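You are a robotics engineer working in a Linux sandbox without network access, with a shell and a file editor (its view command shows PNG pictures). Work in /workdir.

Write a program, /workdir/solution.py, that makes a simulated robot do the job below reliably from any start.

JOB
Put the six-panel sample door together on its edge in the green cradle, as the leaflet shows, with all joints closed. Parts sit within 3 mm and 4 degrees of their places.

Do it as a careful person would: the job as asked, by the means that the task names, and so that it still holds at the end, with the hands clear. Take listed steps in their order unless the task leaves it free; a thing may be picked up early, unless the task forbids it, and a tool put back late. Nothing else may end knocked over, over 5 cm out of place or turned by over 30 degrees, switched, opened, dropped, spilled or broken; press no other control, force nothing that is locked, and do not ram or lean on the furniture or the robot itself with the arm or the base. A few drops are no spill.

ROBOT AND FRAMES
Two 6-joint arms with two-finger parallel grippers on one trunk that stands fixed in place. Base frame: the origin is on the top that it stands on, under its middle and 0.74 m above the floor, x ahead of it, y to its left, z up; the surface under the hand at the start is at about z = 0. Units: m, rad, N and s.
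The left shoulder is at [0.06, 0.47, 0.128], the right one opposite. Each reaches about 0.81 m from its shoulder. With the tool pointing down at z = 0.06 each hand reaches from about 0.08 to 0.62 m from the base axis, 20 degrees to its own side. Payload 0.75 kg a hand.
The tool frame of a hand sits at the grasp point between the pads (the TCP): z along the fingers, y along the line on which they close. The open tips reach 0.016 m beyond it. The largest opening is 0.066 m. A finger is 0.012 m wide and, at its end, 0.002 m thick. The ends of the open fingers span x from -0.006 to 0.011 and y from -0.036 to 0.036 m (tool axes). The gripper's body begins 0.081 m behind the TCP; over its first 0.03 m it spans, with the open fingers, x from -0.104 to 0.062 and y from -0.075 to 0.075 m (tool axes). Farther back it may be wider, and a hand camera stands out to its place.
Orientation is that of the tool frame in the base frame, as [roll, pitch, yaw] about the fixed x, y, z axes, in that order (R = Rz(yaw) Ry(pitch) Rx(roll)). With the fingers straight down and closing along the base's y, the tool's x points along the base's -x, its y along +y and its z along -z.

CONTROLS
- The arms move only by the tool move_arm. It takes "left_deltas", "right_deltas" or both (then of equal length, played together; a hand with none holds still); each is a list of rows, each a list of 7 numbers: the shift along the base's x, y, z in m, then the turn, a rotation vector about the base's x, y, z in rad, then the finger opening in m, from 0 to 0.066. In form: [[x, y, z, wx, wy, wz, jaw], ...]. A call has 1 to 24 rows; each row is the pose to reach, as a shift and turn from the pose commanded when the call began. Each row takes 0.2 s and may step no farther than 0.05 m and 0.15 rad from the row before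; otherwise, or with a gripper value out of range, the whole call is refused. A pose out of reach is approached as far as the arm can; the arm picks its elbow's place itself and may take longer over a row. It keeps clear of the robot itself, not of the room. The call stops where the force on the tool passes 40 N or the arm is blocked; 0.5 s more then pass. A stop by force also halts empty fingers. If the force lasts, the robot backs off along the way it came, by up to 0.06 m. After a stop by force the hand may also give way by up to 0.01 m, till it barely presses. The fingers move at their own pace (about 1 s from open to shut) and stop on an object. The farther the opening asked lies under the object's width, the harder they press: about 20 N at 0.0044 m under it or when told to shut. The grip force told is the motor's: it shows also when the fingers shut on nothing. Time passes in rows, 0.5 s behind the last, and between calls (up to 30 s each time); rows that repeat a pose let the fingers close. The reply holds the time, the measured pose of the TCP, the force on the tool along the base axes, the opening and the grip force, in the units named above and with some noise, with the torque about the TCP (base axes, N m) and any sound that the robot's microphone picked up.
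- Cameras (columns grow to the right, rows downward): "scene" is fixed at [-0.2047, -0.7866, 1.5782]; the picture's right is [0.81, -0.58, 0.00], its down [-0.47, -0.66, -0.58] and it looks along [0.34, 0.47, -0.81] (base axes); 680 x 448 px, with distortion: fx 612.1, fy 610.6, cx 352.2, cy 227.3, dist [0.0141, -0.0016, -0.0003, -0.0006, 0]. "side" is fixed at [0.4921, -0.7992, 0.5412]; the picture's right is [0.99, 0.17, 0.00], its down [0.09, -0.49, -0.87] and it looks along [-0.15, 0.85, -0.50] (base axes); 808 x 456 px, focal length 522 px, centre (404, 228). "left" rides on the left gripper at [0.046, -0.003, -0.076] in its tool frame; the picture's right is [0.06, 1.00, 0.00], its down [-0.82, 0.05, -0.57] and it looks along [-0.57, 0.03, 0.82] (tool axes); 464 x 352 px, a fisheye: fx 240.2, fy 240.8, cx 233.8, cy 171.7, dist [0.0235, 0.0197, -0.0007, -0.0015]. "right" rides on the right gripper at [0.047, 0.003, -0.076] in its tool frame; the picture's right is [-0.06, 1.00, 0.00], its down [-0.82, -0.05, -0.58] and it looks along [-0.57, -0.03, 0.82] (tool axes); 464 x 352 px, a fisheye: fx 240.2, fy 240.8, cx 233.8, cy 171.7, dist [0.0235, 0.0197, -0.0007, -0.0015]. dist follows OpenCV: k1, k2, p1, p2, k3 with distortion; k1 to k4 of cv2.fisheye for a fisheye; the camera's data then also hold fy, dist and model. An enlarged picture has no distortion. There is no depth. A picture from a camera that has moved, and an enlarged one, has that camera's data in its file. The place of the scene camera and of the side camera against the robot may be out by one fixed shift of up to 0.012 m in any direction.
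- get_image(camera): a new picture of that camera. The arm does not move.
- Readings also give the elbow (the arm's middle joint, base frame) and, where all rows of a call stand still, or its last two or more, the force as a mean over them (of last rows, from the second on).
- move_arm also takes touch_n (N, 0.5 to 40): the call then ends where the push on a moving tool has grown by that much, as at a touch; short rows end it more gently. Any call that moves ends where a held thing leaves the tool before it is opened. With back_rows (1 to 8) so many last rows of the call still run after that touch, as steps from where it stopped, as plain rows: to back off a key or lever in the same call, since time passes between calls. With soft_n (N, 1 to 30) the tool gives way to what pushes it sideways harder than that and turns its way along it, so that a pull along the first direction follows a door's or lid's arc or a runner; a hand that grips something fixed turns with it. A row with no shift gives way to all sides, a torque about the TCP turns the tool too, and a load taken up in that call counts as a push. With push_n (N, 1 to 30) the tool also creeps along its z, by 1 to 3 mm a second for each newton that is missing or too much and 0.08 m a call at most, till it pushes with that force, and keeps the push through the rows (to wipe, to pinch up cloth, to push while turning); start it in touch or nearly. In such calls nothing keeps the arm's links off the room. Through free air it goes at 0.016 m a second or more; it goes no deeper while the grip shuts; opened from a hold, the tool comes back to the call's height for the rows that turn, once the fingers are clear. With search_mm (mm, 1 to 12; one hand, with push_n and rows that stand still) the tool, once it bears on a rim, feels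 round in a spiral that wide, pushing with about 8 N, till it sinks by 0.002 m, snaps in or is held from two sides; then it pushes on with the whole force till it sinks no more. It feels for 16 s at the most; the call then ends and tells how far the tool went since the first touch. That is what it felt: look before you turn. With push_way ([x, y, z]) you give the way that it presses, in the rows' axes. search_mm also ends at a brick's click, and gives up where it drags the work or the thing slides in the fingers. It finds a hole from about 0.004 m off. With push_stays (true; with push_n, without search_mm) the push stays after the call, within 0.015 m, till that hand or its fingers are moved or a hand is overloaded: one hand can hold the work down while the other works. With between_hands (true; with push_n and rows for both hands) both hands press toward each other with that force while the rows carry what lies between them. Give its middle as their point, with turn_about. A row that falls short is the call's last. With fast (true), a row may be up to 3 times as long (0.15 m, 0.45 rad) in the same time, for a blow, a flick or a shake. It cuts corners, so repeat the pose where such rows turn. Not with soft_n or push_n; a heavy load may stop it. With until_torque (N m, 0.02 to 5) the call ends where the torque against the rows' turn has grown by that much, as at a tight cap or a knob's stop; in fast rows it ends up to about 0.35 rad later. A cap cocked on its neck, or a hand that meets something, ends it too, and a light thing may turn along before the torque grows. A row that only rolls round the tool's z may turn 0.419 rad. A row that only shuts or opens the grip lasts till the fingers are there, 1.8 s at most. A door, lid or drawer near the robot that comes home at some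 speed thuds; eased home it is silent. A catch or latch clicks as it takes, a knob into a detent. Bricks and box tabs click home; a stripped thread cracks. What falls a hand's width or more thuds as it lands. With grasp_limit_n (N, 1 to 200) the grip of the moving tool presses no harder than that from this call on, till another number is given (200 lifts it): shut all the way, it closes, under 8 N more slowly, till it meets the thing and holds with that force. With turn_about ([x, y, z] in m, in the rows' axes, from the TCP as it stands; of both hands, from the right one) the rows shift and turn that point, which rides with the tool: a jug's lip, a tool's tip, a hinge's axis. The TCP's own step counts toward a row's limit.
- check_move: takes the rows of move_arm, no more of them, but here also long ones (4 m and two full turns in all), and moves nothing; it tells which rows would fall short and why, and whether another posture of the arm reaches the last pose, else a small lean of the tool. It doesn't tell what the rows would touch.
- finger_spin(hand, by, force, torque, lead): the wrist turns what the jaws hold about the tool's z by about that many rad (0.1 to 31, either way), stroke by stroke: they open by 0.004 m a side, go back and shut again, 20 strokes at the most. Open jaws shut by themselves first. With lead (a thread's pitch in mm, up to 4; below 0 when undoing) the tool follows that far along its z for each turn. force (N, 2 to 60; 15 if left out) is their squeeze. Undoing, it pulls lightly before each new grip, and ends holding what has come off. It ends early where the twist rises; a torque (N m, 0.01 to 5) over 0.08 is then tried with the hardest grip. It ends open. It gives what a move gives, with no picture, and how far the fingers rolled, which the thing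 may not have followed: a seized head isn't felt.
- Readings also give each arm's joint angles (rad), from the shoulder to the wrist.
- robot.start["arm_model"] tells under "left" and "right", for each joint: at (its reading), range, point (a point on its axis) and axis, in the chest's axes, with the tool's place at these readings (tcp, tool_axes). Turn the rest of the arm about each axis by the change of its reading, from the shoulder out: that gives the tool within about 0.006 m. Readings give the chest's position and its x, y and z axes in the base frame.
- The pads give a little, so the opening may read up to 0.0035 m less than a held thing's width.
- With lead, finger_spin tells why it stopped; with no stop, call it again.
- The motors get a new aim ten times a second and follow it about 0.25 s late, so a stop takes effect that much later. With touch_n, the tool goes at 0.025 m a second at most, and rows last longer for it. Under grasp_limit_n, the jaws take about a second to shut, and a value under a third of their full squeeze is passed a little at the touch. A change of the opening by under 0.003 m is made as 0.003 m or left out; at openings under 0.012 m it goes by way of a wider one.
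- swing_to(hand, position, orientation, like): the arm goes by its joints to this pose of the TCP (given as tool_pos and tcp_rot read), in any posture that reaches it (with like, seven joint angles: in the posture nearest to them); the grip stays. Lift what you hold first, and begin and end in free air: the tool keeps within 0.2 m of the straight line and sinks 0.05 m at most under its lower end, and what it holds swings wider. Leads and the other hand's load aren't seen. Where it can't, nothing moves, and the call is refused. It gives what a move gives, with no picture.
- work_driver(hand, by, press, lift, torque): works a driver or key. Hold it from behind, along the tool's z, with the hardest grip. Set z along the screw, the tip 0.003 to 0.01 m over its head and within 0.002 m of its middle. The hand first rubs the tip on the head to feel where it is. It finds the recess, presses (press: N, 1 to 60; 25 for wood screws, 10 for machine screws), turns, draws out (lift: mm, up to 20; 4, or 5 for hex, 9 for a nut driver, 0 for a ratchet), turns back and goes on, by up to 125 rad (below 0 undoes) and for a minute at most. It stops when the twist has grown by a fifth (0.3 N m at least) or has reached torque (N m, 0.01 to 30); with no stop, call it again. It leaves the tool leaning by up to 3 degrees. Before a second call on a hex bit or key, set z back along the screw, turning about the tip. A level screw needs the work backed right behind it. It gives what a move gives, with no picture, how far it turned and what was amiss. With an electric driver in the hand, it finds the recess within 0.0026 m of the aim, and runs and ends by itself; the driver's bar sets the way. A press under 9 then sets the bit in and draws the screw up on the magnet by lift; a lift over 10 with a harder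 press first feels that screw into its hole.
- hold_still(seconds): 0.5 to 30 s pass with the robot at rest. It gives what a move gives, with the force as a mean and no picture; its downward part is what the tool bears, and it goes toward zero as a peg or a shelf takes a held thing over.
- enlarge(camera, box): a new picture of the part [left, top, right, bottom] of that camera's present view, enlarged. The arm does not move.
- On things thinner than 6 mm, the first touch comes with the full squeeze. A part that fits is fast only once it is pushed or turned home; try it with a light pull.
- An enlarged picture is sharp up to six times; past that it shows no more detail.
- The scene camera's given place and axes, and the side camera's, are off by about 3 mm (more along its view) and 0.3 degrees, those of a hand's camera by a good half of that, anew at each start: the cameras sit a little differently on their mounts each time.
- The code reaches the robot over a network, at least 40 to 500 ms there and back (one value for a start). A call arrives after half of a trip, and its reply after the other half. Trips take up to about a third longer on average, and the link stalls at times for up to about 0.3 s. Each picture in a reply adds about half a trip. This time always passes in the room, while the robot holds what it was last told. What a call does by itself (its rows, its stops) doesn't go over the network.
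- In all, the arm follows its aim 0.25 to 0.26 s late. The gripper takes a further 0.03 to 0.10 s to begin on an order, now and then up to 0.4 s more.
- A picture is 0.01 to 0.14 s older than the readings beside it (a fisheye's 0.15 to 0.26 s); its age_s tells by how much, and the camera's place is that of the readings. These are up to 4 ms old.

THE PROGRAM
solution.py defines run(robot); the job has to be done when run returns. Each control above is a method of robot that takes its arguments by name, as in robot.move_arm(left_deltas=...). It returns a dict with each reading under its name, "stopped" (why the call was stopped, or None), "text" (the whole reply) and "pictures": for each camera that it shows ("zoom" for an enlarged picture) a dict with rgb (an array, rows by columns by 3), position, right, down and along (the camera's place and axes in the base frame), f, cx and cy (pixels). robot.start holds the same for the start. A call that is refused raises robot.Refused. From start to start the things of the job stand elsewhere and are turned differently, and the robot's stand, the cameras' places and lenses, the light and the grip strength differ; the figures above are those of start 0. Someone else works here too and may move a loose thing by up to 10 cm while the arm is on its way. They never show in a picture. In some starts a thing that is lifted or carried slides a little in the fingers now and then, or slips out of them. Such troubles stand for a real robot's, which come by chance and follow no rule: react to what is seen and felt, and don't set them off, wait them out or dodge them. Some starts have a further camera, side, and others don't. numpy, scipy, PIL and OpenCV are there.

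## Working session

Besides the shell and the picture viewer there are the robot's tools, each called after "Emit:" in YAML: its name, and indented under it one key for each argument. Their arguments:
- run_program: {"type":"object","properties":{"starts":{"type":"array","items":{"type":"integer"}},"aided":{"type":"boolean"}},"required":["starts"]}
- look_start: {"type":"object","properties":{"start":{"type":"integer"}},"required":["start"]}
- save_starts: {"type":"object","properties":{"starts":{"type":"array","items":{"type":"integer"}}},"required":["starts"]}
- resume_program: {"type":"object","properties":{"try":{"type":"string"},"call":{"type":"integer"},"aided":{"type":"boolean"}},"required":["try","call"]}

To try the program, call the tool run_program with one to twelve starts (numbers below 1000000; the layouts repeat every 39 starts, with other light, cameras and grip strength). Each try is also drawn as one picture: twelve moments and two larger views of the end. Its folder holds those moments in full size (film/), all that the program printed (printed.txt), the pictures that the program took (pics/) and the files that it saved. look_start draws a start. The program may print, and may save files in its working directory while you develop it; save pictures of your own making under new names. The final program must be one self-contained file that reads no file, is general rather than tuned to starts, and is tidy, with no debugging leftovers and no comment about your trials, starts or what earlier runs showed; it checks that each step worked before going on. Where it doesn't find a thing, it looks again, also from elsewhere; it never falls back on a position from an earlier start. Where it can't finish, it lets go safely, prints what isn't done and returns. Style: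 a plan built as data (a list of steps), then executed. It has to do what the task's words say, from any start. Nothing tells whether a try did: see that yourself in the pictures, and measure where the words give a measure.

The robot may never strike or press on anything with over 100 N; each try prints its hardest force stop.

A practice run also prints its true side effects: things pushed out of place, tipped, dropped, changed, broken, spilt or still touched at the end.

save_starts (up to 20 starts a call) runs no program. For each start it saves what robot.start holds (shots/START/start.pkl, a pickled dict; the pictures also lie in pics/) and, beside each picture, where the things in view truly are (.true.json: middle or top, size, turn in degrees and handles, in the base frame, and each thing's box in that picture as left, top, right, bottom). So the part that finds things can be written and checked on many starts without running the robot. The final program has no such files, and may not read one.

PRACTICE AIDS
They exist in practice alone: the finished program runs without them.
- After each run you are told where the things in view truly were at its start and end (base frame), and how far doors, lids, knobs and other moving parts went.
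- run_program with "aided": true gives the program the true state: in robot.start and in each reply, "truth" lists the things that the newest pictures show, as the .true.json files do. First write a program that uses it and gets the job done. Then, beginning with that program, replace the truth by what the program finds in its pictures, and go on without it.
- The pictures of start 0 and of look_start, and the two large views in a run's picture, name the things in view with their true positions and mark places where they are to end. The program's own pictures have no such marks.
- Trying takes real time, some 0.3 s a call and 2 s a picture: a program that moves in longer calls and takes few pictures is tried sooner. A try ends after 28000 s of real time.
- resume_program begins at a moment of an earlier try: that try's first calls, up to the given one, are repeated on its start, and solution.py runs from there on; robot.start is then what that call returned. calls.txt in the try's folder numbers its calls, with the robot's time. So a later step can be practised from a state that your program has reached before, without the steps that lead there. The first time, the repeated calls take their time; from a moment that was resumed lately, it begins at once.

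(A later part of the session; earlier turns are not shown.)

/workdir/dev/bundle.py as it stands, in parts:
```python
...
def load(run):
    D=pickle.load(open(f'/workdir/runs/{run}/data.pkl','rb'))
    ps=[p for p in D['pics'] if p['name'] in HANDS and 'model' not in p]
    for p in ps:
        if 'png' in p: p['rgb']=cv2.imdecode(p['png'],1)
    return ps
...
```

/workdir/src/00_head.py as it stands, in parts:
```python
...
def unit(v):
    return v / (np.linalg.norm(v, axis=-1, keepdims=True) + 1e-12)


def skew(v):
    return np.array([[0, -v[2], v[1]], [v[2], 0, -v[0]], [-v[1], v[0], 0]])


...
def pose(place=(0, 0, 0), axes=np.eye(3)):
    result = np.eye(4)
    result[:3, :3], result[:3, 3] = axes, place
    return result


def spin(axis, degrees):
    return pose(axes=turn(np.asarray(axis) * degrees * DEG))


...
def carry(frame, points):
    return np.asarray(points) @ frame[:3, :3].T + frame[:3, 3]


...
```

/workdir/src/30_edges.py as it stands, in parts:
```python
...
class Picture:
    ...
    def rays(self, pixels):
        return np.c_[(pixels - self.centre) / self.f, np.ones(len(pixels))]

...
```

```bash
cd /workdir && cat dev/lib.py dev/base.py dev/belief0.py dev/bundle.py dev/bundle2.py dev/kinfit.py dev/pm.py dev/mont.py; cat solution.py
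```

```text
import glob,os,sys,types
def source(upto='99'):
    return ''.join(open(f).read() for f in sorted(glob.glob('/workdir/src/*.py')) if os.path.basename(f)[:2]<=upto)
def load(path=None):
    m=types.ModuleType('door'); sys.modules['door']=m
    for f in sorted(glob.glob((path or '/workdir/src')+'/*.py')): exec(compile(open(f).read(),f,'exec'),m.__dict__)
    return m
import numpy as np, pickle, time
from scipy.spatial.transform import Rotation as Ro
def rot(v): return Ro.from_rotvec(v).as_matrix()
def rv(R): return Ro.from_matrix(R).as_rotvec()
def RX(a): return rot([np.radians(a),0,0])
def RY(a): return rot([0,np.radians(a),0])
def RZ(a): return rot([0,0,np.radians(a)])
def TT(R=np.eye(3),p=(0,0,0)):
    T=np.eye(4); T[:3,:3]=R; T[:3,3]=p; return T
inv=np.linalg.inv
DOWN=np.diag([-1.,1,-1])
class Kin:
    def __init__(s,start,h):
        m=start['arm_model'][h]; k=[0,1,3,4,5,6]
        s.at=np.array(m['at'])[k]; s.rng=np.array(m['range'])[k]
        s.pt=np.array(m['point'])[k]+start['chest position']; s.ax=np.array(m['axis'])[k]; s.ax/=np.linalg.norm(s.ax,axis=1)[:,None]
        s.T0=TT(Ro.from_matrix(np.array(m['tool_axes']).T).as_matrix(),np.array(m['tcp'])+start['chest position'])
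    def fk(s,q,jac=False):
        T=np.eye(4); A=[];P=[]
        for i in range(6):
            A.append(T[:3,:3]@s.ax[i]); P.append(T[:3,:3]@s.pt[i]+T[:3,3])
            R=rot(s.ax[i]*(q[i]-s.at[i])); T=T@TT(R,s.pt[i]-R@s.pt[i])
        T=T@s.T0
        if not jac: return T
        A=np.array(A);P=np.array(P)
        return T,np.vstack([np.cross(A,T[:3,3]-P).T,A.T]),A,P
    def ik(s,G,q,n=30):
        q=np.array(q,float)
        for _ in range(n):
            T,J,_,_=s.fk(q,True); e=np.r_[G[:3,3]-T[:3,3],rv(G[:3,:3]@T[:3,:3].T)]
            if np.abs(e).max()<1e-6: break
            d=np.linalg.solve(J.T@J+1e-5*np.eye(6),J.T@e); q+=d*min(1,0.4/np.abs(d).max())
        return q,np.abs(e).max()
def project(c,P):
    d=np.asarray(P,float)-c['position']; x,y,z=d@c['right'],d@c['down'],d@c['along']
    if c.get('model')=='fisheye':
        r=np.hypot(x,y)+1e-12; th=np.arctan2(r,z); k=c['dist']; td=th*(1+k[0]*th**2+k[1]*th**4+k[2]*th**6+k[3]*th**8)
        u,v=x/r*td,y/r*td
    else:
        u,v=x/z,y/z
        if 'dist' in c:
            k1,k2,p1,p2,k3=c['dist']; r2=u*u+v*v; g=1+k1*r2+k2*r2**2+k3*r2**3
            u,v=u*g+2*p1*u*v+p2*(r2+2*u*u),v*g+p1*(r2+2*v*v)+2*p2*u*v
    return np.stack([c['cx']+c['f']*u,c['cy']+c.get('fy',c['f'])*v],-1)
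class Bot:
    def __init__(s,robot):
        s.r=robot; s.st=dict(robot.start); s.kin={h:Kin(robot.start,h) for h in('left','right')}
        s.cmd={h:s.pose(h) for h in s.kin}; s.jaw={h:0.066 for h in s.kin}; s.log=[]; s.pics=[]
        s.cam0={k:{a:b for a,b in v.items() if a!='rgb'} for k,v in robot.start['pictures'].items()}
        s.mount={}
        for h in s.kin:
            c=s.cam0[h]; s.mount[h]=inv(s.pose(h))@TT(np.array([c['right'],c['down'],c['along']]).T,c['position'])
    def pose(s,h): return TT(Ro.from_euler('xyz',s.st[h+'_tcp_rot']).as_matrix(),s.st[h+'_tool_pos'])
    def q(s,h): return np.array(s.st[h+'_joint angles'])[[0,1,3,4,5,6]]
    def rows(s,h,Ts,jaw=None,**kw):
        if jaw is not None: s.jaw[h]=jaw
        C=s.cmd[h]; rows=[[*map(float,T[:3,3]-C[:3,3]),*map(float,rv(T[:3,:3]@C[:3,:3].T)),s.jaw[h]] for T in Ts]
        r=s.r.move_arm(**{h+'_deltas':rows},**kw); s.st.update(r); s.cmd[h]=Ts[-1]
        if r['stopped']: print('STOP',r['stopped']); s.cmd[h]=s.pose(h)
        s.log.append((h,Ts,{k:v for k,v in r.items() if k not in('text','truth')})); return r
    def go(s,h,G,jaw=None,hold=0,step=0.04,**kw):
        C=s.cmd[h]; d=G[:3,3]-C[:3,3]; w=rv(G[:3,:3]@C[:3,:3].T)
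        n=int(max(1,np.ceil(np.linalg.norm(d)/step),np.ceil(np.linalg.norm(w)/0.14)))
        Ts=[TT(rot(w*(i+1)/n)@C[:3,:3],C[:3,3]+d*(i+1)/n) for i in range(n)]+[G]*hold
        for i in range(0,len(Ts),24): r=s.rows(h,Ts[i:i+24],jaw,**kw)
        return r
    def still(s,t):
        r=s.r.hold_still(seconds=t); s.st.update(r); s.log.append((None,None,{k:v for k,v in r.items() if k not in('text','truth')})); return r
    def cam(s,name):
        c=dict(s.cam0[name])
        if name in s.mount:
            T=s.pose(name)@s.mount[name]; c.update(position=T[:3,3],right=T[:3,0],down=T[:3,1],along=T[:3,2])
        return c
    def shot(s,name,box=None,P=None,tag=''):
        if P is not None:
            uv=project(s.cam(name),P); H,W=s.r.start['pictures'][name]['rgb'].shape[:2]
            box=[max(0,uv[:,0].min()),max(0,uv[:,1].min()),min(W,uv[:,0].max()),min(H,uv[:,1].max())]
        try:
            if box is None: r=s.r.get_image(camera=name); p=r['pictures'][name]
            else: r=s.r.enlarge(camera=name,box=[int(round(b)) for b in box]); p=r['pictures']['zoom']
        except s.r.Refused as e: print('refused',name,box,e); return None
        p=dict(p,name=name,tag=tag,box=box,st={k:v for k,v in s.st.items() if k not in('text','truth','pictures','arm_model')},truth=r.get('truth')); s.pics.append(p); return p
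    def save(s): pickle.dump(dict(log=s.log,pics=s.pics,start=s.r.start),open('data.pkl','wb'))
def cube(c,h):
    h=np.broadcast_to(h,3); return np.array(c)+np.array([[i,j,k] for i in(-1,1) for j in(-1,1) for k in(-1,1)])*h
def lookat(b,h,P,dist,az,tilt):
    """tool turned az about z, leaning so that the view is tilt deg from the vertical"""
    R=RZ(az)@RY(-(tilt-35))@DOWN; M=b.mount[h]
    cam=np.array(P)-dist*(R@M[:3,2]); return TT(R,cam-R@M[:3,3])
def safe_go(b,h,G,up=0.16):
    C=b.cmd[h]; A=C.copy(); B=G.copy(); A[2,3]=max(A[2,3],up); B[2,3]=max(B[2,3],up)
    q=b.q(h)
    qq,e=b.kin[h].ik(G,q)
    if A[2,3]>C[2,3]: b.go(h,A)
    b.go(h,B); 
    if B[2,3]>G[2,3]: b.go(h,G)
    b.still(0.5)
    print('at',h,np.round((b.pose(h)-G)[:3,3]*1e3),np.round(np.degrees(rv(b.pose(h)[:3,:3]@G[:3,:3].T))))
# free-camera fitting used to measure shapes and the arms' errors
import sys,time,pickle,json; sys.path.insert(0,'/workdir/dev'); import lib
lib.load(); from door import *
import door
from PIL import Image
np.set_printoptions(linewidth=200,suppress=True,precision=2)
KIND={'door stile':'stile','large door panel':'large panel','small door panel':'small panel','panel rest':'rest','door leaflet':'leaflet'}
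def true_bodies(start):
    out=[]
    for t in json.load(open('/workdir/dev/truth0.json'))[str(start%39)]:
        k=KIND.get(t['name'],t['name'])
        if k in('rest','leaflet'): continue
        T=pose(t['centre'])@spin(EZ,t['yaw'])
        if t['tilt']==90: T=T@spin(EX,-90)
        if 'panel' in k: T[2,3]=0.0423
        out.append([k,T])
    L=[T for k,T in out if k=='large panel']; S=[T for k,T in out if k=='small panel']
    for s in S:
        m=min(L,key=lambda T:np.linalg.norm(T[:3,3]-s[:3,3])); out.append(['rest',shifted(m,[0,0,-m[2,3]])])
    return out
def read_tool(st,h): return pose(st[h+'_tool_pos'],Rotation.from_euler('xyz',st[h+'_tcp_rot']).as_matrix())
def hand_bodies(tool,w):
    return [(FINGER,tool@pose([0,w/2,0])),(FINGER,tool@pose([0,-w/2,0],np.diag([1.,-1,1])))]
def draw(pic,edges,matched,shift=None,scale=1):
    im=np.clip(pic.rgb,0,255).astype(np.uint8); im=cv2.resize(im,None,fx=scale,fy=scale)
    for i in range(len(edges.pixel)):
        p=edges.pixel[i]+(0 if shift is None else shift[i])*edges.across[i]; a=(p+0.5-edges.along[i]*2)*scale-0.5; b=(p+0.5+edges.along[i]*2)*scale-0.5
        col=((0,255,0) if edges.mixed[i] else (0,255,255)) if matched[i]>0.5 else ((255,0,0) if edges.mixed[i] else (255,0,255))
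        cv2.line(im,tuple((a*16).astype(int).tolist()),tuple((b*16).astype(int).tolist()),col,1,cv2.LINE_AA,4)
    return im
def sheet(ims,cols,path='/tmp/m.png'):
    w=max(i.shape[1] for i in ims); h=max(i.shape[0] for i in ims); rows=(len(ims)+cols-1)//cols
    S=Image.new('RGB',(w*cols,h*rows))
    for k,m in enumerate(ims): S.paste(Image.fromarray(m),((k%cols)*w,(k//cols)*h))
    if S.width>2000: S=S.resize((2000,int(S.height*2000/S.width)),Image.LANCZOS)
    S.save(path)
rng=np.random.default_rng(0)
def fit_free(p,things,sig_cam,sig_thing,e0=np.zeros(6),wide=True):
    """camera error e (tool-origin, base axes) and planar thing errors"""
    pic=Picture(p['name'],p); h=p['name']; tool0=read_tool(p['st'],h); M=inverse(tool0)@pic.frame
    n=len(things); G=np.r_[sig_cam,np.tile(sig_thing,n)]; u=np.zeros(6+3*n)
    for rnd in range(3):
        x=G*u; tool=moved(tool0,e0+x[:6])
        bodies=[(SHAPES[k],moved(T,np.r_[x[6+3*i:8+3*i],0,0,0,x[8+3*i]])) for i,(k,T) in enumerate(things)]+hand_bodies(tool,p['st'][h+'_gripper_width'])
        E=Edges(pic,tool@M,bodies,np.arange(n))
        if len(E.pixel)<3: return dict(e=e0,matched=np.zeros(0))
        J=np.zeros((len(E.pixel),len(u))); J[:,:6]=-E.rows@adjoint(pose(tool[:3,3]))
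        for i in range(n):
            m=E.body==i; J[m,6+3*i:9+3*i]=(E.rows[m]@adjoint(pose(bodies[i][1][:3,3])))[:,[0,1,5]]
        B=J*G; off=-B@u; sd=np.linalg.norm(B,axis=1)
        if rnd==0 and wide:
            E.seek(np.clip(3*sd,5,110)); us=guess_widely(E,B,off,rng)
            rs=[settle(E,B,off,v,(4,3,2,1.5)) for v in us]; u=max(rs,key=lambda r:E.score(off+B@r[0],1.5*E.blur)-.5*r[0]@r[0])[0]
        else:
            E.seek(np.full(len(sd),10.)); u,info,matched=settle(E,B,off,u,(4,3,2,1.5,1.5))
    C=np.linalg.inv(info)*G*G[:,None]
    return dict(pic=pic,E=E,matched=matched,shift=off+B@u,e=e0+(G*u)[:6],x=G*u,C=C,J=J)
import sys; sys.path.insert(0,'/workdir/dev')
from belief0 import *
G0=dict(hg=3.4,gd=7.5,ht=3.0,sh=63,tw_e=10.5,tw_m=8.5,tb=1.8,mgd=7.5,mh=5,mb=1.8,ml=52,ms=28,sgd=7.5,ew=11,mw=9,ex=182,mx=44,
 pt=2.7,pb=1.4,pf0=9,pf1=18,pz0=23,pz1=14,pl=58.5,ps=34.5,ph=32,pzc=42.3,
 L=216,W=34.5,H=11,sw=20,shh=28.5,sv=24,si=202,st=206,ci=10.6,co=28,cti=13.2,cto=22.4,ch=31.5,cv=27,c0=121,c1=181,kx=199,ky=27.5,kz=13.5,kr=4.5,
 th=10,we=18,wm=16,ws=16,mz=12,mt=10,rb=0,cb=0,rw=68,sl=200,r0=4,r1=12,rh=10,rt=19,rs=48)
def build(g):
    g=types.SimpleNamespace(**g); ck=lambda x,z: mirrored([block(x,(g.hg,g.th),z)],EY); S={}
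    marks=[g.mx-g.mw,g.mx+g.mw,g.ex-g.ew,g.ex+g.ew,g.sl]; fl=16-g.sgd
    S['stile']=(ck(g.sl,g.ws)+[block(marks[0],g.hg,(-g.ws,fl))]+mirrored([block(sp,g.hg,(-g.ws,t)) for sp,t in zip(zip(marks,marks[1:]),(-6,fl,-6,g.ws))],EX),OAK)
    for k,w,n,tw in(('end rail',g.we,1,g.tw_e),('middle rail',g.wm,2,g.tw_m)):
        c=w-g.gd; S[k]=(ck(w,g.sh)+[block((-c if n==2 else -w,c),g.hg,g.sh)]+mirrored([chamfered(tw,g.ht,(g.sh-2.5,83),g.tb)],EZ),OAK)
    for k,l,e in(('long muntin',g.ml,58),('short muntin',g.ms,34)):
        S[k]=(mirrored([block(l,(g.hg,g.mt),g.mz)],EY)+[block(l,g.hg,12-g.mgd)]+mirrored([chamfered((l-2.5,e),g.ht,g.mh,g.mb)],EX),OAK)
    for k,l in(('large panel',g.pl),('small panel',g.ps)):
        S[k]=([p+[0,0,g.pzc-42.3] for p in[chamfered(l,g.pt,g.ph,g.pb),np.vstack([block(l-g.pf0,g.pt,g.ph-g.pf0),block(l-g.pf1,7,g.ph-g.pf1)])]],WALNUT)
    cheek=[(x,y,z) for x in(g.c0,g.c1) for y,z in((g.ci,g.H),(g.ci,g.cv),(g.cti,g.ch),(g.cto,g.ch),(g.co,g.H))]
    stop=[(x,y,z) for y in(-g.sw,g.sw) for x,z in((g.si,g.H),(g.si,g.sv),(g.st,g.shh),(g.L,g.shh),(g.L,g.H))]
    screw=[(g.kx+g.kr*np.cos(a),g.ky+g.kr*np.sin(a),z) for a in np.arange(8)*np.pi/4 for z in(g.H,g.kz)]
    gr=[block(g.L,g.W,(g.cb,g.H))]+mirrored([np.array(cheek)],EX,EY)+mirrored([np.array(stop)],EX)
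    S['cradle']=(gr+mirrored([np.array(screw)],EX,EY),[GREEN]*len(gr)+[STEEL]*4)
    S['rest']=([block(g.rw,g.rw,(0,g.rh))]+[block(g.rw,(s+d*g.r0,s+d*g.r1),(g.rh,g.rt)) for s in(-g.rs,0,g.rs) for d in(-1,1)],OAK)
    return S
import types
def shapes(g):
    S=build(g); out={k:Shape(*v) for k,v in S.items()}; der={}
    for k,s in out.items():
        V=np.vstack(s.pieces); off=np.cumsum([0]+[len(p) for p in s.pieces])
        idx=np.linalg.norm(s.edges[:,:,None]-V,axis=3).argmin(2)
        der[k]=np.array([((np.vstack(build(dict(g,**{n:g[n]+.01}))[k][0])*MM-V)/.01)[idx] for n in g])
    return out,der
def load(run):
    D=pickle.load(open(f'/workdir/runs/{run}/data.pkl','rb'))
    ps=[p for p in D['pics'] if p['name'] in HANDS and 'model' not in p]
    for p in ps:
        if 'png' in p: p['rgb']=cv2.imdecode(p['png'],1)
    return ps
def find_cradle(ps,th,guess):
    best=[]
    for p in ps[:40:2]+ps[-40::2]:
        r=fit_free(p,th,spread(3,2.5),[.0007,.0007,.5*DEG]); 
        if 'pic' not in r: continue
        T=moved(read_tool(p['st'],p['name']),r['e'])@inverse(read_tool(p['st'],p['name']))@r['pic'].frame
        im=r['pic'].rgb; m=(np.log(im[...,1]/im[...,0])>0.15)&(im[...,1]>50); v,u=np.nonzero(m[::4,::4])
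        rays=r['pic'].rays(np.c_[u,v]*4.)@T[:3,:3].T; P=T[:3,3]+rays*((0.013-T[2,3])/rays[:,2:]); best.append(P[(rays[:,2]<-.6)&(abs(P[:,0]-.4)<.11)&(abs(P[:,1])<.32)])
    P=np.vstack(best)[:,:2]; H=np.unique(np.round(P/.003),axis=0)*.003; c=H.mean(0); w,v=np.linalg.eigh(np.cov(H.T)); a=v[:,1]*-np.sign(v[1,1])
    return pose([*c,0])@spin(EZ,np.degrees(np.arctan2(a[1],a[0])))
if __name__=='__main__':
    g=dict(G0); S,der=shapes(g); SHAPES.update(S); sets=[]
    for run,s in(('007_start1',1),('008_start2',2),('008_start3',3),('008_start6',6)):
        ps=load(run); th=true_bodies(s)
        T=pose([.4078,.026,0])@spin(EZ,-90.1) if s==1 else find_cradle(ps,th,None); print(s,T[:3,3],turn_of(T)/DEG)
        th.append(['cradle',T]); base=[t[1].copy() for t in th]; es=[]; acc=[]
        for i,p in enumerate(ps):
            if p['f']>500: es.append(None); continue
            r=fit_free(p,th,spread(3,2.5),[.0007,.0007,.5*DEG]); es.append(r['e'])
        for i,p in enumerate(ps):
            if es[i] is None: es[i]=es[i+1].copy()
        # cradle
        for it in range(2):
            xs=[]
            for p,e in list(zip(ps,es))[::3]:
                n=len(th)
                r=fit_free(p,th[-1:],spread(.3,.1),[.004,.008,1*DEG],e0=e)
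                if (r['matched']>.5).sum()>100: xs.append(r['x'][6:9])
            x=np.median(xs,0); th[-1][1]=moved(th[-1][1],np.r_[x[:2],0,0,0,x[2]]); print('  cradle',x*1e3,len(xs))
        for i,p in enumerate(ps):
            if p['f']<500: es[i]=fit_free(p,th,spread(3,2.5),[.0007,.0007,.5*DEG])['e']
        for i,p in enumerate(ps):
            if p['f']>500: es[i]=fit_free(p,th,spread(.5,.2),[.0005,.0005,.3*DEG],e0=es[i+1])['e']
        sets.append(dict(run=run,s=s,th=th,base=base,es=es))
    pickle.dump((g,sets),open('/workdir/dev/b0.pkl','wb'))
import sys; sys.path.insert(0,'/workdir/dev')
from bundle import *
g,sets=pickle.load(open(sys.argv[1],'rb')); g={**G0,**g}; names=list(g); g.update(eval(sys.argv[3])); G0.update(eval(sys.argv[3])); ng=len(names)
for S_ in sets:
    S_['ps']=load(S_['run']); S_.setdefault('mount',{h:np.zeros(6) for h in HANDS})
for it,(reach,width) in enumerate(eval(sys.argv[2])):
    S,der=shapes(g); SHAPES.update(S); door.TABLE_TOP=g['rb']*MM
    pw=np.array([1e6 if n in('tb','mb','pb','sgd','ew','mw','ex','mx','pf0','pf1','ph','th','mz','cb') else .5 for n in names]); Hg=np.diag(pw); bg=np.array([G0[n]-g[n] for n in names])*pw; keep=[]; ims={}
    for S_ in sets:
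        th=S_['th']; n=len(th); N=ng+3*n; H=np.zeros((N,N)); b=np.zeros(N); loc=[]; sup=[]
        for i,(k,T) in enumerate(th):
            sg=np.array([.0005,.0005,.4*DEG]) if k!='cradle' else np.array([.02,.02,.1])
            s=slice(ng+3*i,ng+3*i+3); H[s,s]+=np.diag(sg**-2.); b[s]+=gap(S_['base'][i],T)[[0,1,5]]/sg**2
        for j,(p,e) in enumerate(zip(S_['ps'],S_['es'])):
            pic=Picture(p['name'],p); h=p['name']; tool0=read_tool(p['st'],h); M=inverse(tool0)@pic.frame; tool=moved(tool0,e)
            bodies=[(SHAPES[k],T) for k,T in th]+hand_bodies(tool,p['st'][h+'_gripper_width'])
            E=Edges(pic,tool@M,bodies,np.arange(n))
            if len(E.pixel)<20: loc.append(None); continue
            E.seek(np.full(len(E.pixel),reach*max(1,pic.f/500)))
            Jc=-E.rows@adjoint(pose(tool[:3,3])); J=np.zeros((len(Jc),N))
            for i,(k,T) in enumerate(th):
                m=E.body==i
                if not m.any(): continue
                J[m,ng+3*i:ng+3*i+3]=(E.rows[m]@adjoint(pose(T[:3,3])))[:,[0,1,5]]
                ed=E.edge[m]%1000; ab=SHAPES[k].edges[ed]; X=carry(inverse(T),E.points[m]); t=(np.linalg.norm(X-ab[:,0],axis=1)/np.linalg.norm(ab[:,1]-ab[:,0],axis=1))[:,None]
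                dv=der[k][:,ed,0]*(1-t)+der[k][:,ed,1]*t; J[m,:ng]=(dv*(E.rows[m,:3]@T[:3,:3])).sum(2).T; J[m,names.index('rb')]=E.rows[m,2]*MM*(E.points[m,2]<door.TABLE_TOP+1e-5)
            mt=E.matches(np.zeros(len(J)),E.blur*width); sh=mt/(mt.sum(1,keepdims=True)+.05); md=sh.sum(1); aim=(sh*E.place).sum(1)/(md+1e-9)
            _,ed=np.unique(E.edge,return_inverse=True); w=md/np.maximum(1,np.bincount(ed,md)[ed]/3)/E.blur**2*(E.depth<.4)
            Hc=Jc.T*w@Jc+np.diag(spread(5,3)**-2); Hcx=Jc.T*w@J; bc=Jc.T@(w*aim); Hi=np.linalg.inv(Hc)
            H+=J.T*w@J-Hcx.T@Hi@Hcx; b+=J.T@(w*aim)-Hcx.T@Hi@bc; loc.append((Hi,Hcx,bc)); sup.append((md[E.mixed].mean() if E.mixed.any() else 0,np.sqrt((w*aim**2).sum()/(w.sum()+1e-9))))
            ims[(S_['s'],j)]=draw(pic,E,md)
            S_.setdefault('C',{})[j]=(Hi,sup[-1][0])
        Ti=np.linalg.inv(H[ng:,ng:]); Hg+=H[:ng,:ng]-H[:ng,ng:]@Ti@H[ng:,:ng]; bg+=b[:ng]-H[:ng,ng:]@Ti@b[ng:]; keep.append((Ti,H[ng:,:ng],b[ng:],loc))
        print(it,S_['s'],np.median(sup,0),np.percentile(np.array(sup)[:,0],5).round(2))
    dg=np.linalg.solve(Hg,bg)
    for n,d in zip(names,dg): g[n]+=d
    for S_,(Ti,Htg,bt,loc) in zip(sets,keep):
        dt=Ti@(bt-Htg@dg); x=np.r_[dg,dt]
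        for i,t in enumerate(S_['th']): t[1]=moved(t[1],np.r_[dt[3*i:3*i+2],0,0,0,dt[3*i+2]])
        for j,l in enumerate(loc):
            if l: S_['es'][j]=S_['es'][j]+l[0]@(l[2]-l[1]@x)
print({n:(round(float(g[n]),2)) for n in names})
for S_ in sets: del S_['ps']
pickle.dump((g,sets),open('/workdir/dev/b1.pkl','wb')); pickle.dump(ims,open('/tmp/ims.pkl','wb'))
import sys; sys.path.insert(0,'/workdir/dev')
from bundle import *
g,sets=pickle.load(open('dev/b1.pkl','rb'))
for S_ in sets[1:]:
    D=pickle.load(open(f"/workdir/runs/{S_['run']}/data.pkl",'rb')); ps=D['pics']
    for h in HANDS:
        ch=Chain(D['start'],h); rows=[]
        for j,p in enumerate(ps):
            if p['name']!=h or j not in S_['C'] or S_['C'][j][1]<.7: continue
            rows.append((p,S_['es'][j],S_['C'][j][0]))
        def feats(p,mode):
            q=np.array(p['st'][h+'_joint angles'])[JOINTS]; T=read_tool(p['st'],h); A=np.linalg.inv(adjoint(pose(T[:3,3])))
            tw=ch.twists(q); J=A@tw; _,ax,pt=ch.forward(q); F=[J,A@adjoint(T)]; sg=[np.full(6,3*DEG),spread(2,.5)]
            if 'b' in mode: F.append(A@adjoint(pose(ch.shoulder))); sg.append(spread(2,.5))
            if 'g' in mode:
                ms=[(.8,(pt[1]+pt[2])/2,1),(.9,(pt[2]+pt[4])/2,3),(.9,(pt[4]+T[:3,3])/2,5)]
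                tau=np.array([sum(m*9.81*np.cross(c-pt[i],-EZ)@ax[i] for m,c,k in ms if k>=i) for i in range(6)])
                F.append(J*tau); sg.append(np.full(6,1*DEG))
            if 's' in mode: F.append(J*np.tanh(tau/.05)); sg.append(np.full(6,1*DEG))
            if 'q' in mode: F.append(J*np.sin(q)); F.append(J*np.cos(q)); sg+= [np.full(6,1*DEG)]*2
            return np.hstack(F),np.concatenate(sg),J
        for mode in('','b','bg','bgs','bgq','bgsq'):
            H=0;b=0
            for p,e,C in rows:
                F,sg,J=feats(p,mode); W=np.linalg.inv(C+np.diag(spread(.5,.15)**2)); H=H+F.T@W@F; b=b+F.T@W@e
            x=np.linalg.solve(H+np.diag(sg**-2.),b); R=np.array([e-feats(p,mode)[0]@x for p,e,C in rows])
            print(S_['s'],h,len(rows),mode.ljust(4),'res',1.48*np.median(np.abs(R),0)/spread(1,1), (x[:6]/DEG,x[6:12]/spread(1,1),x[12:18]/spread(1,1),x[18:]/DEG) if mode in sys.argv[1:] else '')
        print('  meas sd',np.median([np.sqrt(np.diag(C)) for _,_,C in rows],0)/spread(1,1))
        print('  rep diffs',1.48*np.median(np.abs([rows[i][1]-rows[i-1][1] for i in range(1,len(rows)) if rows[i][0]['tag']=='rep']),0)/spread(1,1))
import sys,pickle
from PIL import Image,ImageDraw
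D=pickle.load(open(sys.argv[1]+'/data.pkl','rb')); cols=int(sys.argv[2])
idx=eval(sys.argv[3]) if len(sys.argv)>3 else range(len(D['pics']))
ims=[]
for i in idx:
    p=D['pics'][i]; m=Image.fromarray(p['rgb']); ImageDraw.Draw(m).text((3,3),f"{i} {p['name']} {p['tag']} f={p['f']}",fill=(255,255,0)); ims.append(m)
w=max(i.width for i in ims); h=max(i.height for i in ims); rows=(len(ims)+cols-1)//cols
S=Image.new('RGB',(w*cols,h*rows))
for k,m in enumerate(ims): S.paste(m,((k%cols)*w,(k//cols)*h))
if S.width>2000: S=S.resize((2000,int(S.height*2000/S.width)),Image.LANCZOS)
S.save('/tmp/m.png')
import sys,glob
from PIL import Image,ImageDraw
out=sys.argv[1]; cols=int(sys.argv[2]); fs=sys.argv[3:]
ims=[Image.open(f).convert('RGB') for f in fs]
w=max(i.width for i in ims); h=max(i.height for i in ims)
rows=(len(ims)+cols-1)//cols
S=Image.new('RGB',(w*cols,h*rows))
for k,m in enumerate(ims):
    ImageDraw.Draw(m).text((3,3),fs[k].split('/')[-1],fill=(255,255,0)); S.paste(m,((k%cols)*w,(k//cols)*h))
if S.width>2000: S=S.resize((2000,int(S.height*2000/S.width)),Image.LANCZOS)
S.save(out)
import sys; sys.path.insert(0,'/workdir/dev')
from base import *
import lib,json,time
door=lib.load()
def run(robot):
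    t0=time.time()
    b=Bot(robot); rng=np.random.default_rng(1)
    for h,sg in(('left',1),('right',-1)):
        o='right' if h=='left' else 'left'
        b.go(o,TT(DOWN,[0.28,-sg*0.33,0.25]))
        ch=door.Chain(robot.start,h); n=0; q0=b.q(h)
        while n<48:
            P=np.array([rng.uniform(.22,.48),sg*rng.uniform(-.05,.42),0.02])
            az=rng.uniform(-170,170); tilt=rng.uniform(0,65); dist=rng.uniform(.17,.33)
            G=lookat(b,h,P,dist,az,tilt); G[:3,:3]=rot(rng.normal(size=3)*.25)@G[:3,:3]
            if G[2,3]<0.10 or G[0,3]>0.44 or G[0,3]<.2 or G[2,2]>-0.55: continue
            pts=np.array([[x,y,z] for x in(-.104,.062) for y in(-.075,.075) for z in(-.081,-.15)])@G[:3,:3].T+G[:3,3]
            if pts[:,2].min()<.1 or pts[:,0].max()>.52: continue
            C=b.cmd[h]; w=rv(G[:3,:3]@C[:3,:3].T)
            path=np.array([TT(rot(w*t)@C[:3,:3],C[:3,3]+t*(G[:3,3]-C[:3,3])) for t in np.linspace(0,1,20)])
            q,s=ch.solve(path)
            if s.min()<.015 or ch.room(q).min()<.15 or np.abs(np.diff(q,axis=0)).max()>.3 or np.abs(q[:,4]).min()<.3 or path[:,2,2].max()>-.5: continue
            b.go(h,G,hold=3); b.shot(h,box=[62,10,402,250],tag='w'); n+=1
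            if n%6==0:
                for k in range(2):
                    v=rng.normal(size=3)*.08 if k==0 else -v
                    b.go(h,TT(rot(v)@G[:3,:3],G[:3,3]+v*.1)); b.go(h,G,hold=3); b.shot(h,box=[62,10,402,250],tag='rep')
        b.go(h,TT(b.cmd[h][:3,:3],[0.3,sg*0.25,0.2])); 
    import cv2
    for p in b.pics: p['png']=cv2.imencode('.jpg',p.pop('rgb'),[cv2.IMWRITE_JPEG_QUALITY,97,cv2.IMWRITE_JPEG_SAMPLING_FACTOR,cv2.IMWRITE_JPEG_SAMPLING_FACTOR_444])[1]
    b.save(); print('real',time.time()-t0,t0)
```

View /workdir/start0/pics/000_scene.png

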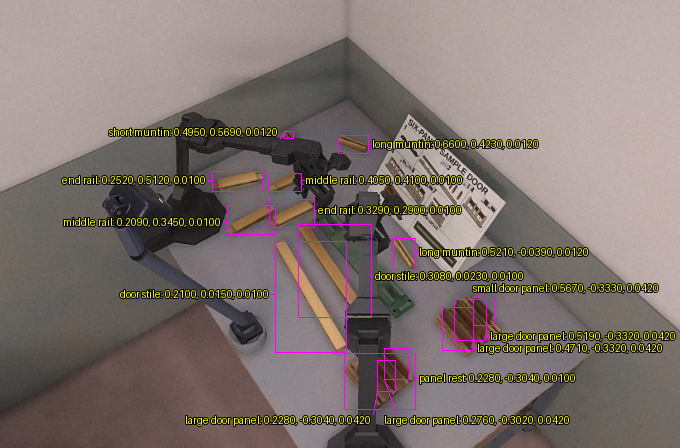

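View /workdir/start0/pics/000_side.png

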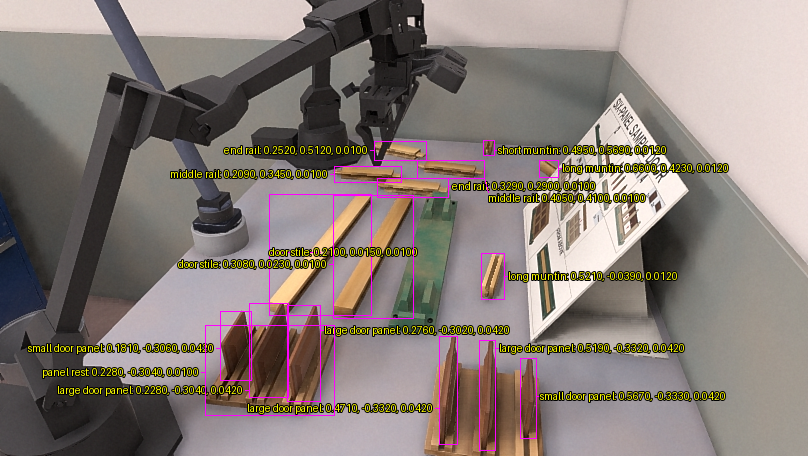

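```bash
cd /workdir && cp -r src dev/src_old && cat > src/10_shapes.py <<'EOF'


# ---------------------------------------------------------------- shapes
# A part's own axes are those it has in the door: x along the stiles, y through, z up.

TABLE, OAK, WALNUT, GREEN, STEEL, PAPER, ROBOT = range(7)


class Boxes:
    """Boxes that stand for bodies when paths are checked. The frames may have a leading axis of postures."""

    def __init__(self, frames, half):
        self.frames, self.half = frames, half

    @staticmethod
    def around(pieces):
        low, high = (np.array([end(piece, axis=0) for piece in pieces]) * MM for end in (np.min, np.max))
        return Boxes(np.array([pose(middle) for middle in (low + high) / 2]), (high - low) / 2)

    @staticmethod
    def join(groups):
        return Boxes(np.concatenate([group.frames for group in groups], axis=-3),
                     np.vstack([group.half for group in groups]))

    def at(self, frames):
        return Boxes(frames[..., None, :, :] @ self.frames, self.half)

    def clearance(self, others, most=0.04):
        """For each posture, a lower bound of the distance from the other boxes (separating axes)."""
        frames = self.frames.reshape(-1, len(self.half), 4, 4)
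        axes_b = others.frames[:, :3, :3]
        middles = np.tensordot(frames[..., :3, 3], axes_b, (2, 1)) - (others.frames[:, None, :3, 3] @ axes_b)[:, 0]
        outside = np.maximum(np.abs(middles) - others.half, 0)
        k, a, b = np.nonzero((outside ** 2).sum(-1) < (most + np.linalg.norm(self.half, axis=1)[:, None]) ** 2)
        own = frames[k, a, :3, :3].transpose(0, 2, 1) @ axes_b[b]
        crossed = unit(np.cross(own[:, :, None], np.eye(3)).reshape(-1, 9, 3) + 1e-6)
        axes = np.concatenate([np.broadcast_to(np.eye(3), own.shape), own, crossed], axis=1)
        apart = (np.abs(axes @ middles[k, a, b, :, None]) - np.abs(axes) @ others.half[b, :, None]
                 - np.abs(axes @ own.transpose(0, 2, 1)) @ self.half[a, :, None]).max((1, 2), initial=-1)
        result = np.full(len(frames), most)
        np.minimum.at(result, k, apart)
        return result


class Shape:
    """A union of convex pieces, each given by its corners in mm."""

    def __init__(self, pieces, material, boxes=None):
        self.boxes = boxes or Boxes.around(pieces)
        self.pieces = [np.asarray(piece, float) * MM for piece in pieces]
        materials = np.broadcast_to(material, len(pieces))
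        planes, edges, sides = [], [], []
        for corners in self.pieces:
            faces = ConvexHull(corners).equations
            faces = faces[np.unique(np.round(faces, 5) + 0.0, axis=0, return_index=True)[1]]
            on_face = np.abs(corners @ faces[:, :3].T + faces[:, 3]) < 1e-6
            for a, b in itertools.combinations(range(len(corners)), 2):
                shared = np.flatnonzero(on_face[a] & on_face[b])
                if len(shared) > 1:
                    edges.append(corners[[a, b]])
                    sides.append(faces[shared[:2]])
            planes.append(faces)
        counts = [len(faces) for faces in planes]
        self.first = np.cumsum([0] + counts[:-1])
        self.piece_of = np.repeat(np.arange(len(counts)), counts)
        self.material = materials[self.piece_of]
        self.planes, self.edges, self.sides = np.vstack(planes), np.array(edges), np.array(sides)
        every = np.vstack(self.pieces)
        self.low, self.high = every.min(0), every.max(0)
        self.corners = np.array(list(itertools.product(*zip(self.low, self.high))))

    def cast(self, origin, rays):
        """How far each ray goes before it hits the shape, and the plane that it hits."""
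        depth, plane = np.full(len(rays), np.inf), np.zeros(len(rays), int)
        a, b = (self.low - origin) / (rays + 1e-12), (self.high - origin) / (rays + 1e-12)
        near = np.flatnonzero(np.maximum(np.minimum(a, b).max(1), 0) < np.maximum(a, b).min(1))
        if len(near):
            slope = self.planes[:, :3] @ rays[near].T + 1e-12
            t = -(self.planes[:, :3] @ origin + self.planes[:, 3])[:, None] / slope
            entries = np.where(slope < 0, t, -np.inf)
            enter = np.maximum.reduceat(entries, self.first)
            leave = np.minimum.reduceat(np.where(slope > 0, t, np.inf), self.first)
            enter[(enter > leave) | (enter < 0)] = np.inf
            piece = enter.argmin(0)
            depth[near] = enter.min(0)
            plane[near] = np.where(self.piece_of[:, None] == piece, entries, -np.inf).argmax(0)
        return depth, plane


def block(x, y, z):
    """A box from three ranges; a single number stands for minus to plus that."""
    return np.array(list(itertools.product(*[(-r, r) if np.isscalar(r) else r for r in (x, y, z)])), float)


def chamfered(x, y, z, bevel):
    outer = block(x, y, z)
    inward = np.sign(outer.mean(0) - outer) * bevel
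    return np.vstack([outer + inward * (1 - axis) for axis in np.eye(3)])


def mirrored(pieces, *axes):
    for axis in axes:
        pieces = pieces + [piece * (1 - 2 * axis) for piece in pieces]
    return pieces


HALF_THICK, HALF_GROOVE, GROOVE_DEPTH, HALF_TENON = 10, 3.4, 7.5, 3.0
SHOULDER, RAIL_END = 63, 83
END_RAIL_X, MIDDLE_RAIL_X, BAY_X = 182, 44, 112
CRADLE_FLOOR = 12


def cheeks(x, z):
    """The two boards on either side of a groove."""
    return mirrored([block(x, (HALF_GROOVE, HALF_THICK), z)], EY)


def stile_shape():
    floor, deep = 16 - GROOVE_DEPTH, -6
    marks = [MIDDLE_RAIL_X - 10, MIDDLE_RAIL_X + 10, END_RAIL_X - 11.5, END_RAIL_X + 11.5, 200]
    half = [block(span, HALF_GROOVE, (-16, top))
            for span, top in zip(zip(marks, marks[1:]), (deep, floor, deep, 16))]
    return Shape(cheeks(200, 16) + [block(marks[0], HALF_GROOVE, (-16, floor))] + mirrored(half, EX), OAK,
                 Boxes.around([block(200, HALF_THICK, 16)]))


def rail_shape(half_width, half_tenon, grooves):
    """A rail with one groove has it on its +x side."""
    core = half_width - GROOVE_DEPTH
    body = block((-core if grooves == 2 else -half_width, core), HALF_GROOVE, SHOULDER)
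    tenon = chamfered(half_tenon, HALF_TENON, (SHOULDER - 2, RAIL_END), 1.8)
    return Shape(cheeks(half_width, SHOULDER) + [body] + mirrored([tenon], EZ), OAK,
                 Boxes.around([block(half_width, HALF_THICK, SHOULDER), block(half_tenon, HALF_TENON, RAIL_END)]))


def muntin_shape(half_length):
    stub = chamfered((half_length - 2, half_length + 6.5), HALF_TENON, 5.3, 1.8)
    body = block(half_length, HALF_GROOVE, 12 - GROOVE_DEPTH)
    return Shape(cheeks(half_length, 12) + [body] + mirrored([stub], EX), OAK,
                 Boxes.around([block(half_length, HALF_THICK, 12), block(half_length + 6.5, HALF_TENON, 5.3)]))


def panel_shape(half_length):
    field = np.vstack([block(half_length - 9, 2.9, 23), block(half_length - 18, 7, 14)])
    return Shape([chamfered(half_length, 2.9, 32, 1.4), field], WALNUT)


def cradle_shape():
    floor = CRADLE_FLOOR
    cheek = [(x, y, z) for x in (120, 180) for y, z in ((10.4, floor), (10.4, 27), (12.8, 33), (22, 33), (28.2, floor))]
    stop = [(x, y, z) for y in (-20, 20) for x, z in ((200.4, floor), (200.4, 24), (203.7, 30), (215, 30), (215, floor))]
    screw = [(197.7 + 4.5 * np.cos(a), 27 + 4.5 * np.sin(a), z) for a in np.arange(8) * np.pi / 4 for z in (floor, 15)]
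    green = [block(215, 35, (0, floor))] + mirrored([np.array(cheek)], EX, EY) + mirrored([np.array(stop)], EX)
    return Shape(green + mirrored([np.array(screw)], EX, EY), [GREEN] * len(green) + [STEEL] * 4, Boxes.around(green))


SLOTS = (-48, 0, 48)


def rest_shape():
    ribs = [block(68, (slot + side * 3.4, slot + side * 12.3), (10, 19)) for slot in SLOTS for side in (-1, 1)]
    return Shape([block(68, 68, (0, 10))] + ribs, OAK, Boxes.around([block(68, 68, (0, 19))]))


def leaflet_shape():
    tent = [(x, y, z) for x in (-210, 210) for y, z in ((-97, 0), (97, 0), (97, 265), (88, 265))]
    sheet = Boxes.around([block(210, (0, 60), (0, 325))]).at(pose([0, -0.097, 0]) @ spin(EX, -35))
    return Shape([tent], PAPER, Boxes.join([sheet, Boxes.around([block(210, (20, 97), (0, 165))])]))


SHAPES = {
    "stile": stile_shape(), "end rail": rail_shape(18, 11, 1), "middle rail": rail_shape(16, 9.3, 2),
    "long muntin": muntin_shape(51.5), "short muntin": muntin_shape(27.5),
    "large panel": panel_shape(58.5), "small panel": panel_shape(34.5),
    "cradle": cradle_shape(), "rest": rest_shape(), "leaflet": leaflet_shape(),
}

# The hand in tool axes. A finger's inner face is at y = 0; it is a V of two legs on a root.
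FINGER = Shape([
    np.vstack([block((-6, 11), (-1, 4), (17,)), block((-9, 14), (-1, 10), (2,))]),
    np.vstack([block((-9, 2), (-1, 10), (2,)), block((-30, -18), (-1, 26), (-56,))]),
    np.vstack([block((2, 14), (-1, 10), (2,)), block((23, 36), (-1, 26), (-56,))]),
    block((-30, 36), (-1, 27), (-83, -50))], ROBOT,
    Boxes.around([block((-6, 11), (0, 4), (10, 16)), block((-8, 13), (0, 8), (0, 10)),
                  block((-13, 18), (0, 12), (-14, 0)), block((-18, 23), (0, 16), (-28, -14)),
                  block((-23, 29), (0, 20), (-42, -28)), block((-29, 35), (0, 25), (-83, -42))]))
PALM = Shape([block((-22, 28), 75, (-111, -81)), block((-28, 28), 35, (-215, -111)),
              block((-104, -24), 26, (-150, -95))], ROBOT)
LENS = Shape([block((36, 62), 15, (-96, -71))], ROBOT)
# The arm's links from the shoulder, with the arm stretched upward.
UPPER_ARM = Shape([block((-25, 25), 30, (0, 270)), block((-25, 95), 50, (265, 335))], ROBOT)
FOREARM = Shape([block((35, 85), 50, (290, 360)), block((28, 92), 32, (360, 610))], ROBOT)
FOOT = Boxes.around([block((-190, 75), 80, (-128, -50)), block(45, 55, (-50, 25))])
ROOM = Boxes.around([block(2000, 2000, (-200, 0)), block((790, 990), 2000, (0, 1000)),
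                     block(2000, (730, 930), (0, 1000)), block((-200, 45), 50, (0, 700))])
EOF
cat > src/20_kin.py <<'EOF'


# ---------------------------------------------------------------- kinematics

JOINTS = [0, 1, 3, 4, 5, 6]          # the third of the seven readings is no joint


def joint_motions(axes, points, angles):
    """How each link has moved when the joints have turned by these angles (any leading axes)."""
    angles = np.asarray(angles)
    frame, frames = np.eye(4), []
    for i, (axis, point) in enumerate(zip(axes, points)):
        k, angle = skew(axis), angles[..., i, None, None]
        step = np.broadcast_to(np.eye(4), angles.shape[:-1] + (4, 4)).copy()
        step[..., :3, :3] += np.sin(angle) * k + (1 - np.cos(angle)) * (k @ k)
        step[..., :3, 3] = point - step[..., :3, :3] @ point
        frame = frame @ step
        frames.append(frame)
    return frames


class Chain:
    """One arm as its motors know it: waist, shoulder and elbow in a plane, then a spherical wrist."""

    def __init__(self, start, hand):
        model = start["arm_model"][hand]
        chest = pose(start["chest position"], np.array(start["chest axes"]).T)
        self.range = np.array(model["range"])[JOINTS]
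        points = carry(chest, np.array(model["point"])[JOINTS])
        axes = unit(np.array(model["axis"])[JOINTS] @ chest[:3, :3].T)
        tool = chest @ pose(model["tcp"], Rotation.from_matrix(np.array(model["tool_axes"]).T).as_matrix())
        upright = joint_motions(axes, points, -np.array(model["at"])[JOINTS])
        self.axes = np.array([link[:3, :3] @ axis for link, axis in zip(upright, axes)])
        self.points = np.array([carry(link, point) for link, point in zip(upright, points)])
        self.home = upright[-1] @ tool
        self.shoulder, elbow, wrist = self.points[[1, 2, 4]]
        upper = elbow - self.shoulder
        self.upper, self.fore, self.hand = np.linalg.norm([upper, wrist - elbow, self.home[:3, 3] - wrist], axis=1)
        self.kink = np.arctan2(upper[0], upper[2])
        self.signs = np.sign(self.axes[range(6), [2, 1, 1, 2, 1, 2]])

    def links(self, angles):
        """The poses of the upper arm, the forearm and the tool."""
        motions = joint_motions(self.axes, self.points, angles)
        return motions[1] @ pose(self.shoulder), motions[2] @ pose(self.shoulder), motions[5] @ self.home

    def tool(self, angles):
        return self.links(angles)[2]

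    def twists(self, angles):
        """Columns: each joint's twist about the base origin."""
        motions = np.array(joint_motions(self.axes, self.points, angles))
        axes = (motions[:, :3, :3] @ self.axes[..., None])[..., 0]
        points = (motions[:, :3, :3] @ self.points[..., None])[..., 0] + motions[:, :3, 3]
        return np.vstack([np.cross(points, axes).T, axes.T])

    def solve(self, tools):
        """Joint angles for a stack of poses (elbow up, wrist bent forward), and the reach to spare in m."""
        tools = np.asarray(tools)
        wrist = tools[..., :3, 3] - self.hand * tools[..., :3, 2] - self.shoulder
        waist = np.arctan2(wrist[..., 1], wrist[..., 0])
        length = np.linalg.norm(wrist, axis=-1)
        lean = np.arctan2(np.hypot(wrist[..., 0], wrist[..., 1]), wrist[..., 2])
        a, b = self.upper, self.fore
        shoulder = lean - np.arccos(np.clip((a * a + length ** 2 - b * b) / (2 * a * length), -1, 1)) - self.kink
        pitch = lean + np.arccos(np.clip((b * b + length ** 2 - a * a) / (2 * b * length), -1, 1))
        cw, sw, cp, sp = np.cos(waist), np.sin(waist), np.cos(pitch), np.sin(pitch)
        forearm = np.stack([np.stack([cw * cp, sw * cp, -sp], -1), np.stack([-sw, cw, 0 * cw], -1),
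                            np.stack([cw * sp, sw * sp, cp], -1)], -2)
        rest = forearm @ tools[..., :3, :3] @ self.home[:3, :3].T
        angles = np.stack([waist, shoulder, pitch - shoulder, np.arctan2(rest[..., 1, 2], rest[..., 0, 2]),
                           np.arccos(np.clip(rest[..., 2, 2], -1, 1)),
                           np.arctan2(rest[..., 2, 1], -rest[..., 2, 0])], -1)
        return angles * self.signs, a + b - length

    def strain(self, angles, spare):
        """The cost of postures: it grows toward the ends of joints and reach and toward a straight wrist."""
        room = np.minimum(angles - self.range[:, 0], self.range[:, 1] - angles).min(-1)
        slack = np.stack([room - 0.08, (spare - 0.010) * 8, np.abs(angles[..., 4]) - 0.25])
        return np.where(slack.min(0) > 0, np.exp(-np.maximum(slack, 0) / 0.2).sum(0), np.inf)
EOF
python3 - <<'EOF'
import sys,pickle; sys.path.insert(0,'/workdir/dev'); import lib; lib.load()
from door import *
np.set_printoptions(linewidth=200,suppress=True,precision=3)
for s in (0,1,5,9,20):
    st=pickle.load(open(f'/workdir/shots/{s}/start.pkl','rb'))
    for h in HANDS:
        c=Chain(st,h); T=pose(st[h+'_tool_pos'],Rotation.from_euler('xyz',st[h+'_tcp_rot']).as_matrix())
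        q,sp=c.solve(T); print(s,h,q-np.array(st[h+'_joint angles'])[JOINTS],gap(c.tool(q),T)*1e3,c.shoulder)
print(c.range.T,c.points-c.shoulder,c.home,c.signs)
print({k:v for k,v in st['pictures']['left'].items() if k!='rgb'}); print([k for k in st])
EOF
```

```text
0 left [-0.     0.    -0.    -0.    -0.     0.001] [ 0.038  0.089  0.019 -0.119  0.013  0.843] [0.06  0.47  0.128]
0 right [-0.    -0.    -0.     0.     0.002 -0.001] [-0.334  0.091  0.028  0.233  0.107  0.978] [ 0.06  -0.47   0.128]
1 left [-0.001 -0.001  0.001  0.    -0.001  0.001] [ 0.017  0.157  0.01   0.112 -0.044  0.843] [0.06  0.47  0.128]
1 right [ 0.001 -0.001 -0.001 -0.     0.    -0.001] [-0.268  0.186 -0.066  0.071  0.013  0.974] [ 0.06  -0.47   0.128]
5 left [-0.001  0.    -0.002 -0.     0.002  0.002] [ 0.052  0.085  0.084  0.002 -0.06   0.977] [0.06  0.47  0.128]
5 right [-0.     0.001 -0.001 -0.    -0.001 -0.001] [-0.189  0.067  0.048  0.023 -0.056  0.873] [ 0.06  -0.47   0.128]
9 left [ 0.    -0.     0.    -0.001  0.     0.001] [ 0.051  0.057 -0.089 -0.014 -0.014  0.733] [0.06  0.47  0.128]
9 right [-0.    -0.     0.001  0.     0.002  0.001] [-0.118  0.094 -0.006 -0.039  0.007  0.648] [ 0.06  -0.47   0.128]
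20 left [-0.001  0.    -0.    -0.     0.001 -0.   ] [ 0.072  0.106 -0.055  0.077 -0.012  0.667] [0.06  0.47  0.128]
20 right [-0.    -0.    -0.001  0.     0.002 -0.001] [-0.321  0.084  0.047  0.077  0.012  0.971] [ 0.06  -0.47   0.128]
[[-3.054 -1.815  0.035 -3.054 -1.833 -3.054]
 [ 3.054  1.222  3.107  3.054  2.199  3.054]] [[ 0.    -0.    -0.048]
 [ 0.     0.     0.   ]
 [ 0.06   0.     0.3  ]
 [ 0.06   0.     0.5  ]
 [ 0.06   0.     0.6  ]
 [ 0.06  -0.     0.705]] [[ 1.    -0.001 -0.001  0.12 ]
 [ 0.001  1.    -0.    -0.47 ]
 [ 0.001  0.     1.     0.928]
 [ 0.     0.     0.     1.   ]] [1. 1. 1. 1. 1. 1.]
{'position': array([0.284, 0.123, 0.296]), 'right': array([-0.054,  0.999,  0.017]), 'down': array([0.825, 0.035, 0.564]), 'along': array([ 0.562,  0.044, -0.826]), 'f': 240.2, 'cx': 233.8, 'cy': 171.7, 'fy': 240.8, 'dist': array([ 0.024,  0.02 , -0.001, -0.002]), 'model': 'fisheye', 'age_s': 0.199}
['stopped', 'text', 'clock', 'left_tool_pos', 'left_tcp_rot', 'left_contact_force', 'left_torque', 'left_gripper_width', 'left_finger_force', 'left_joint angles', 'left_elbow', 'right_tool_pos', 'right_tcp_rot', 'right_contact_force', 'right_torque', 'right_gripper_width', 'right_finger_force', 'right_joint angles', 'right_elbow', 'chest position', 'chest axes', 'pictures', 'arm_model']
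```

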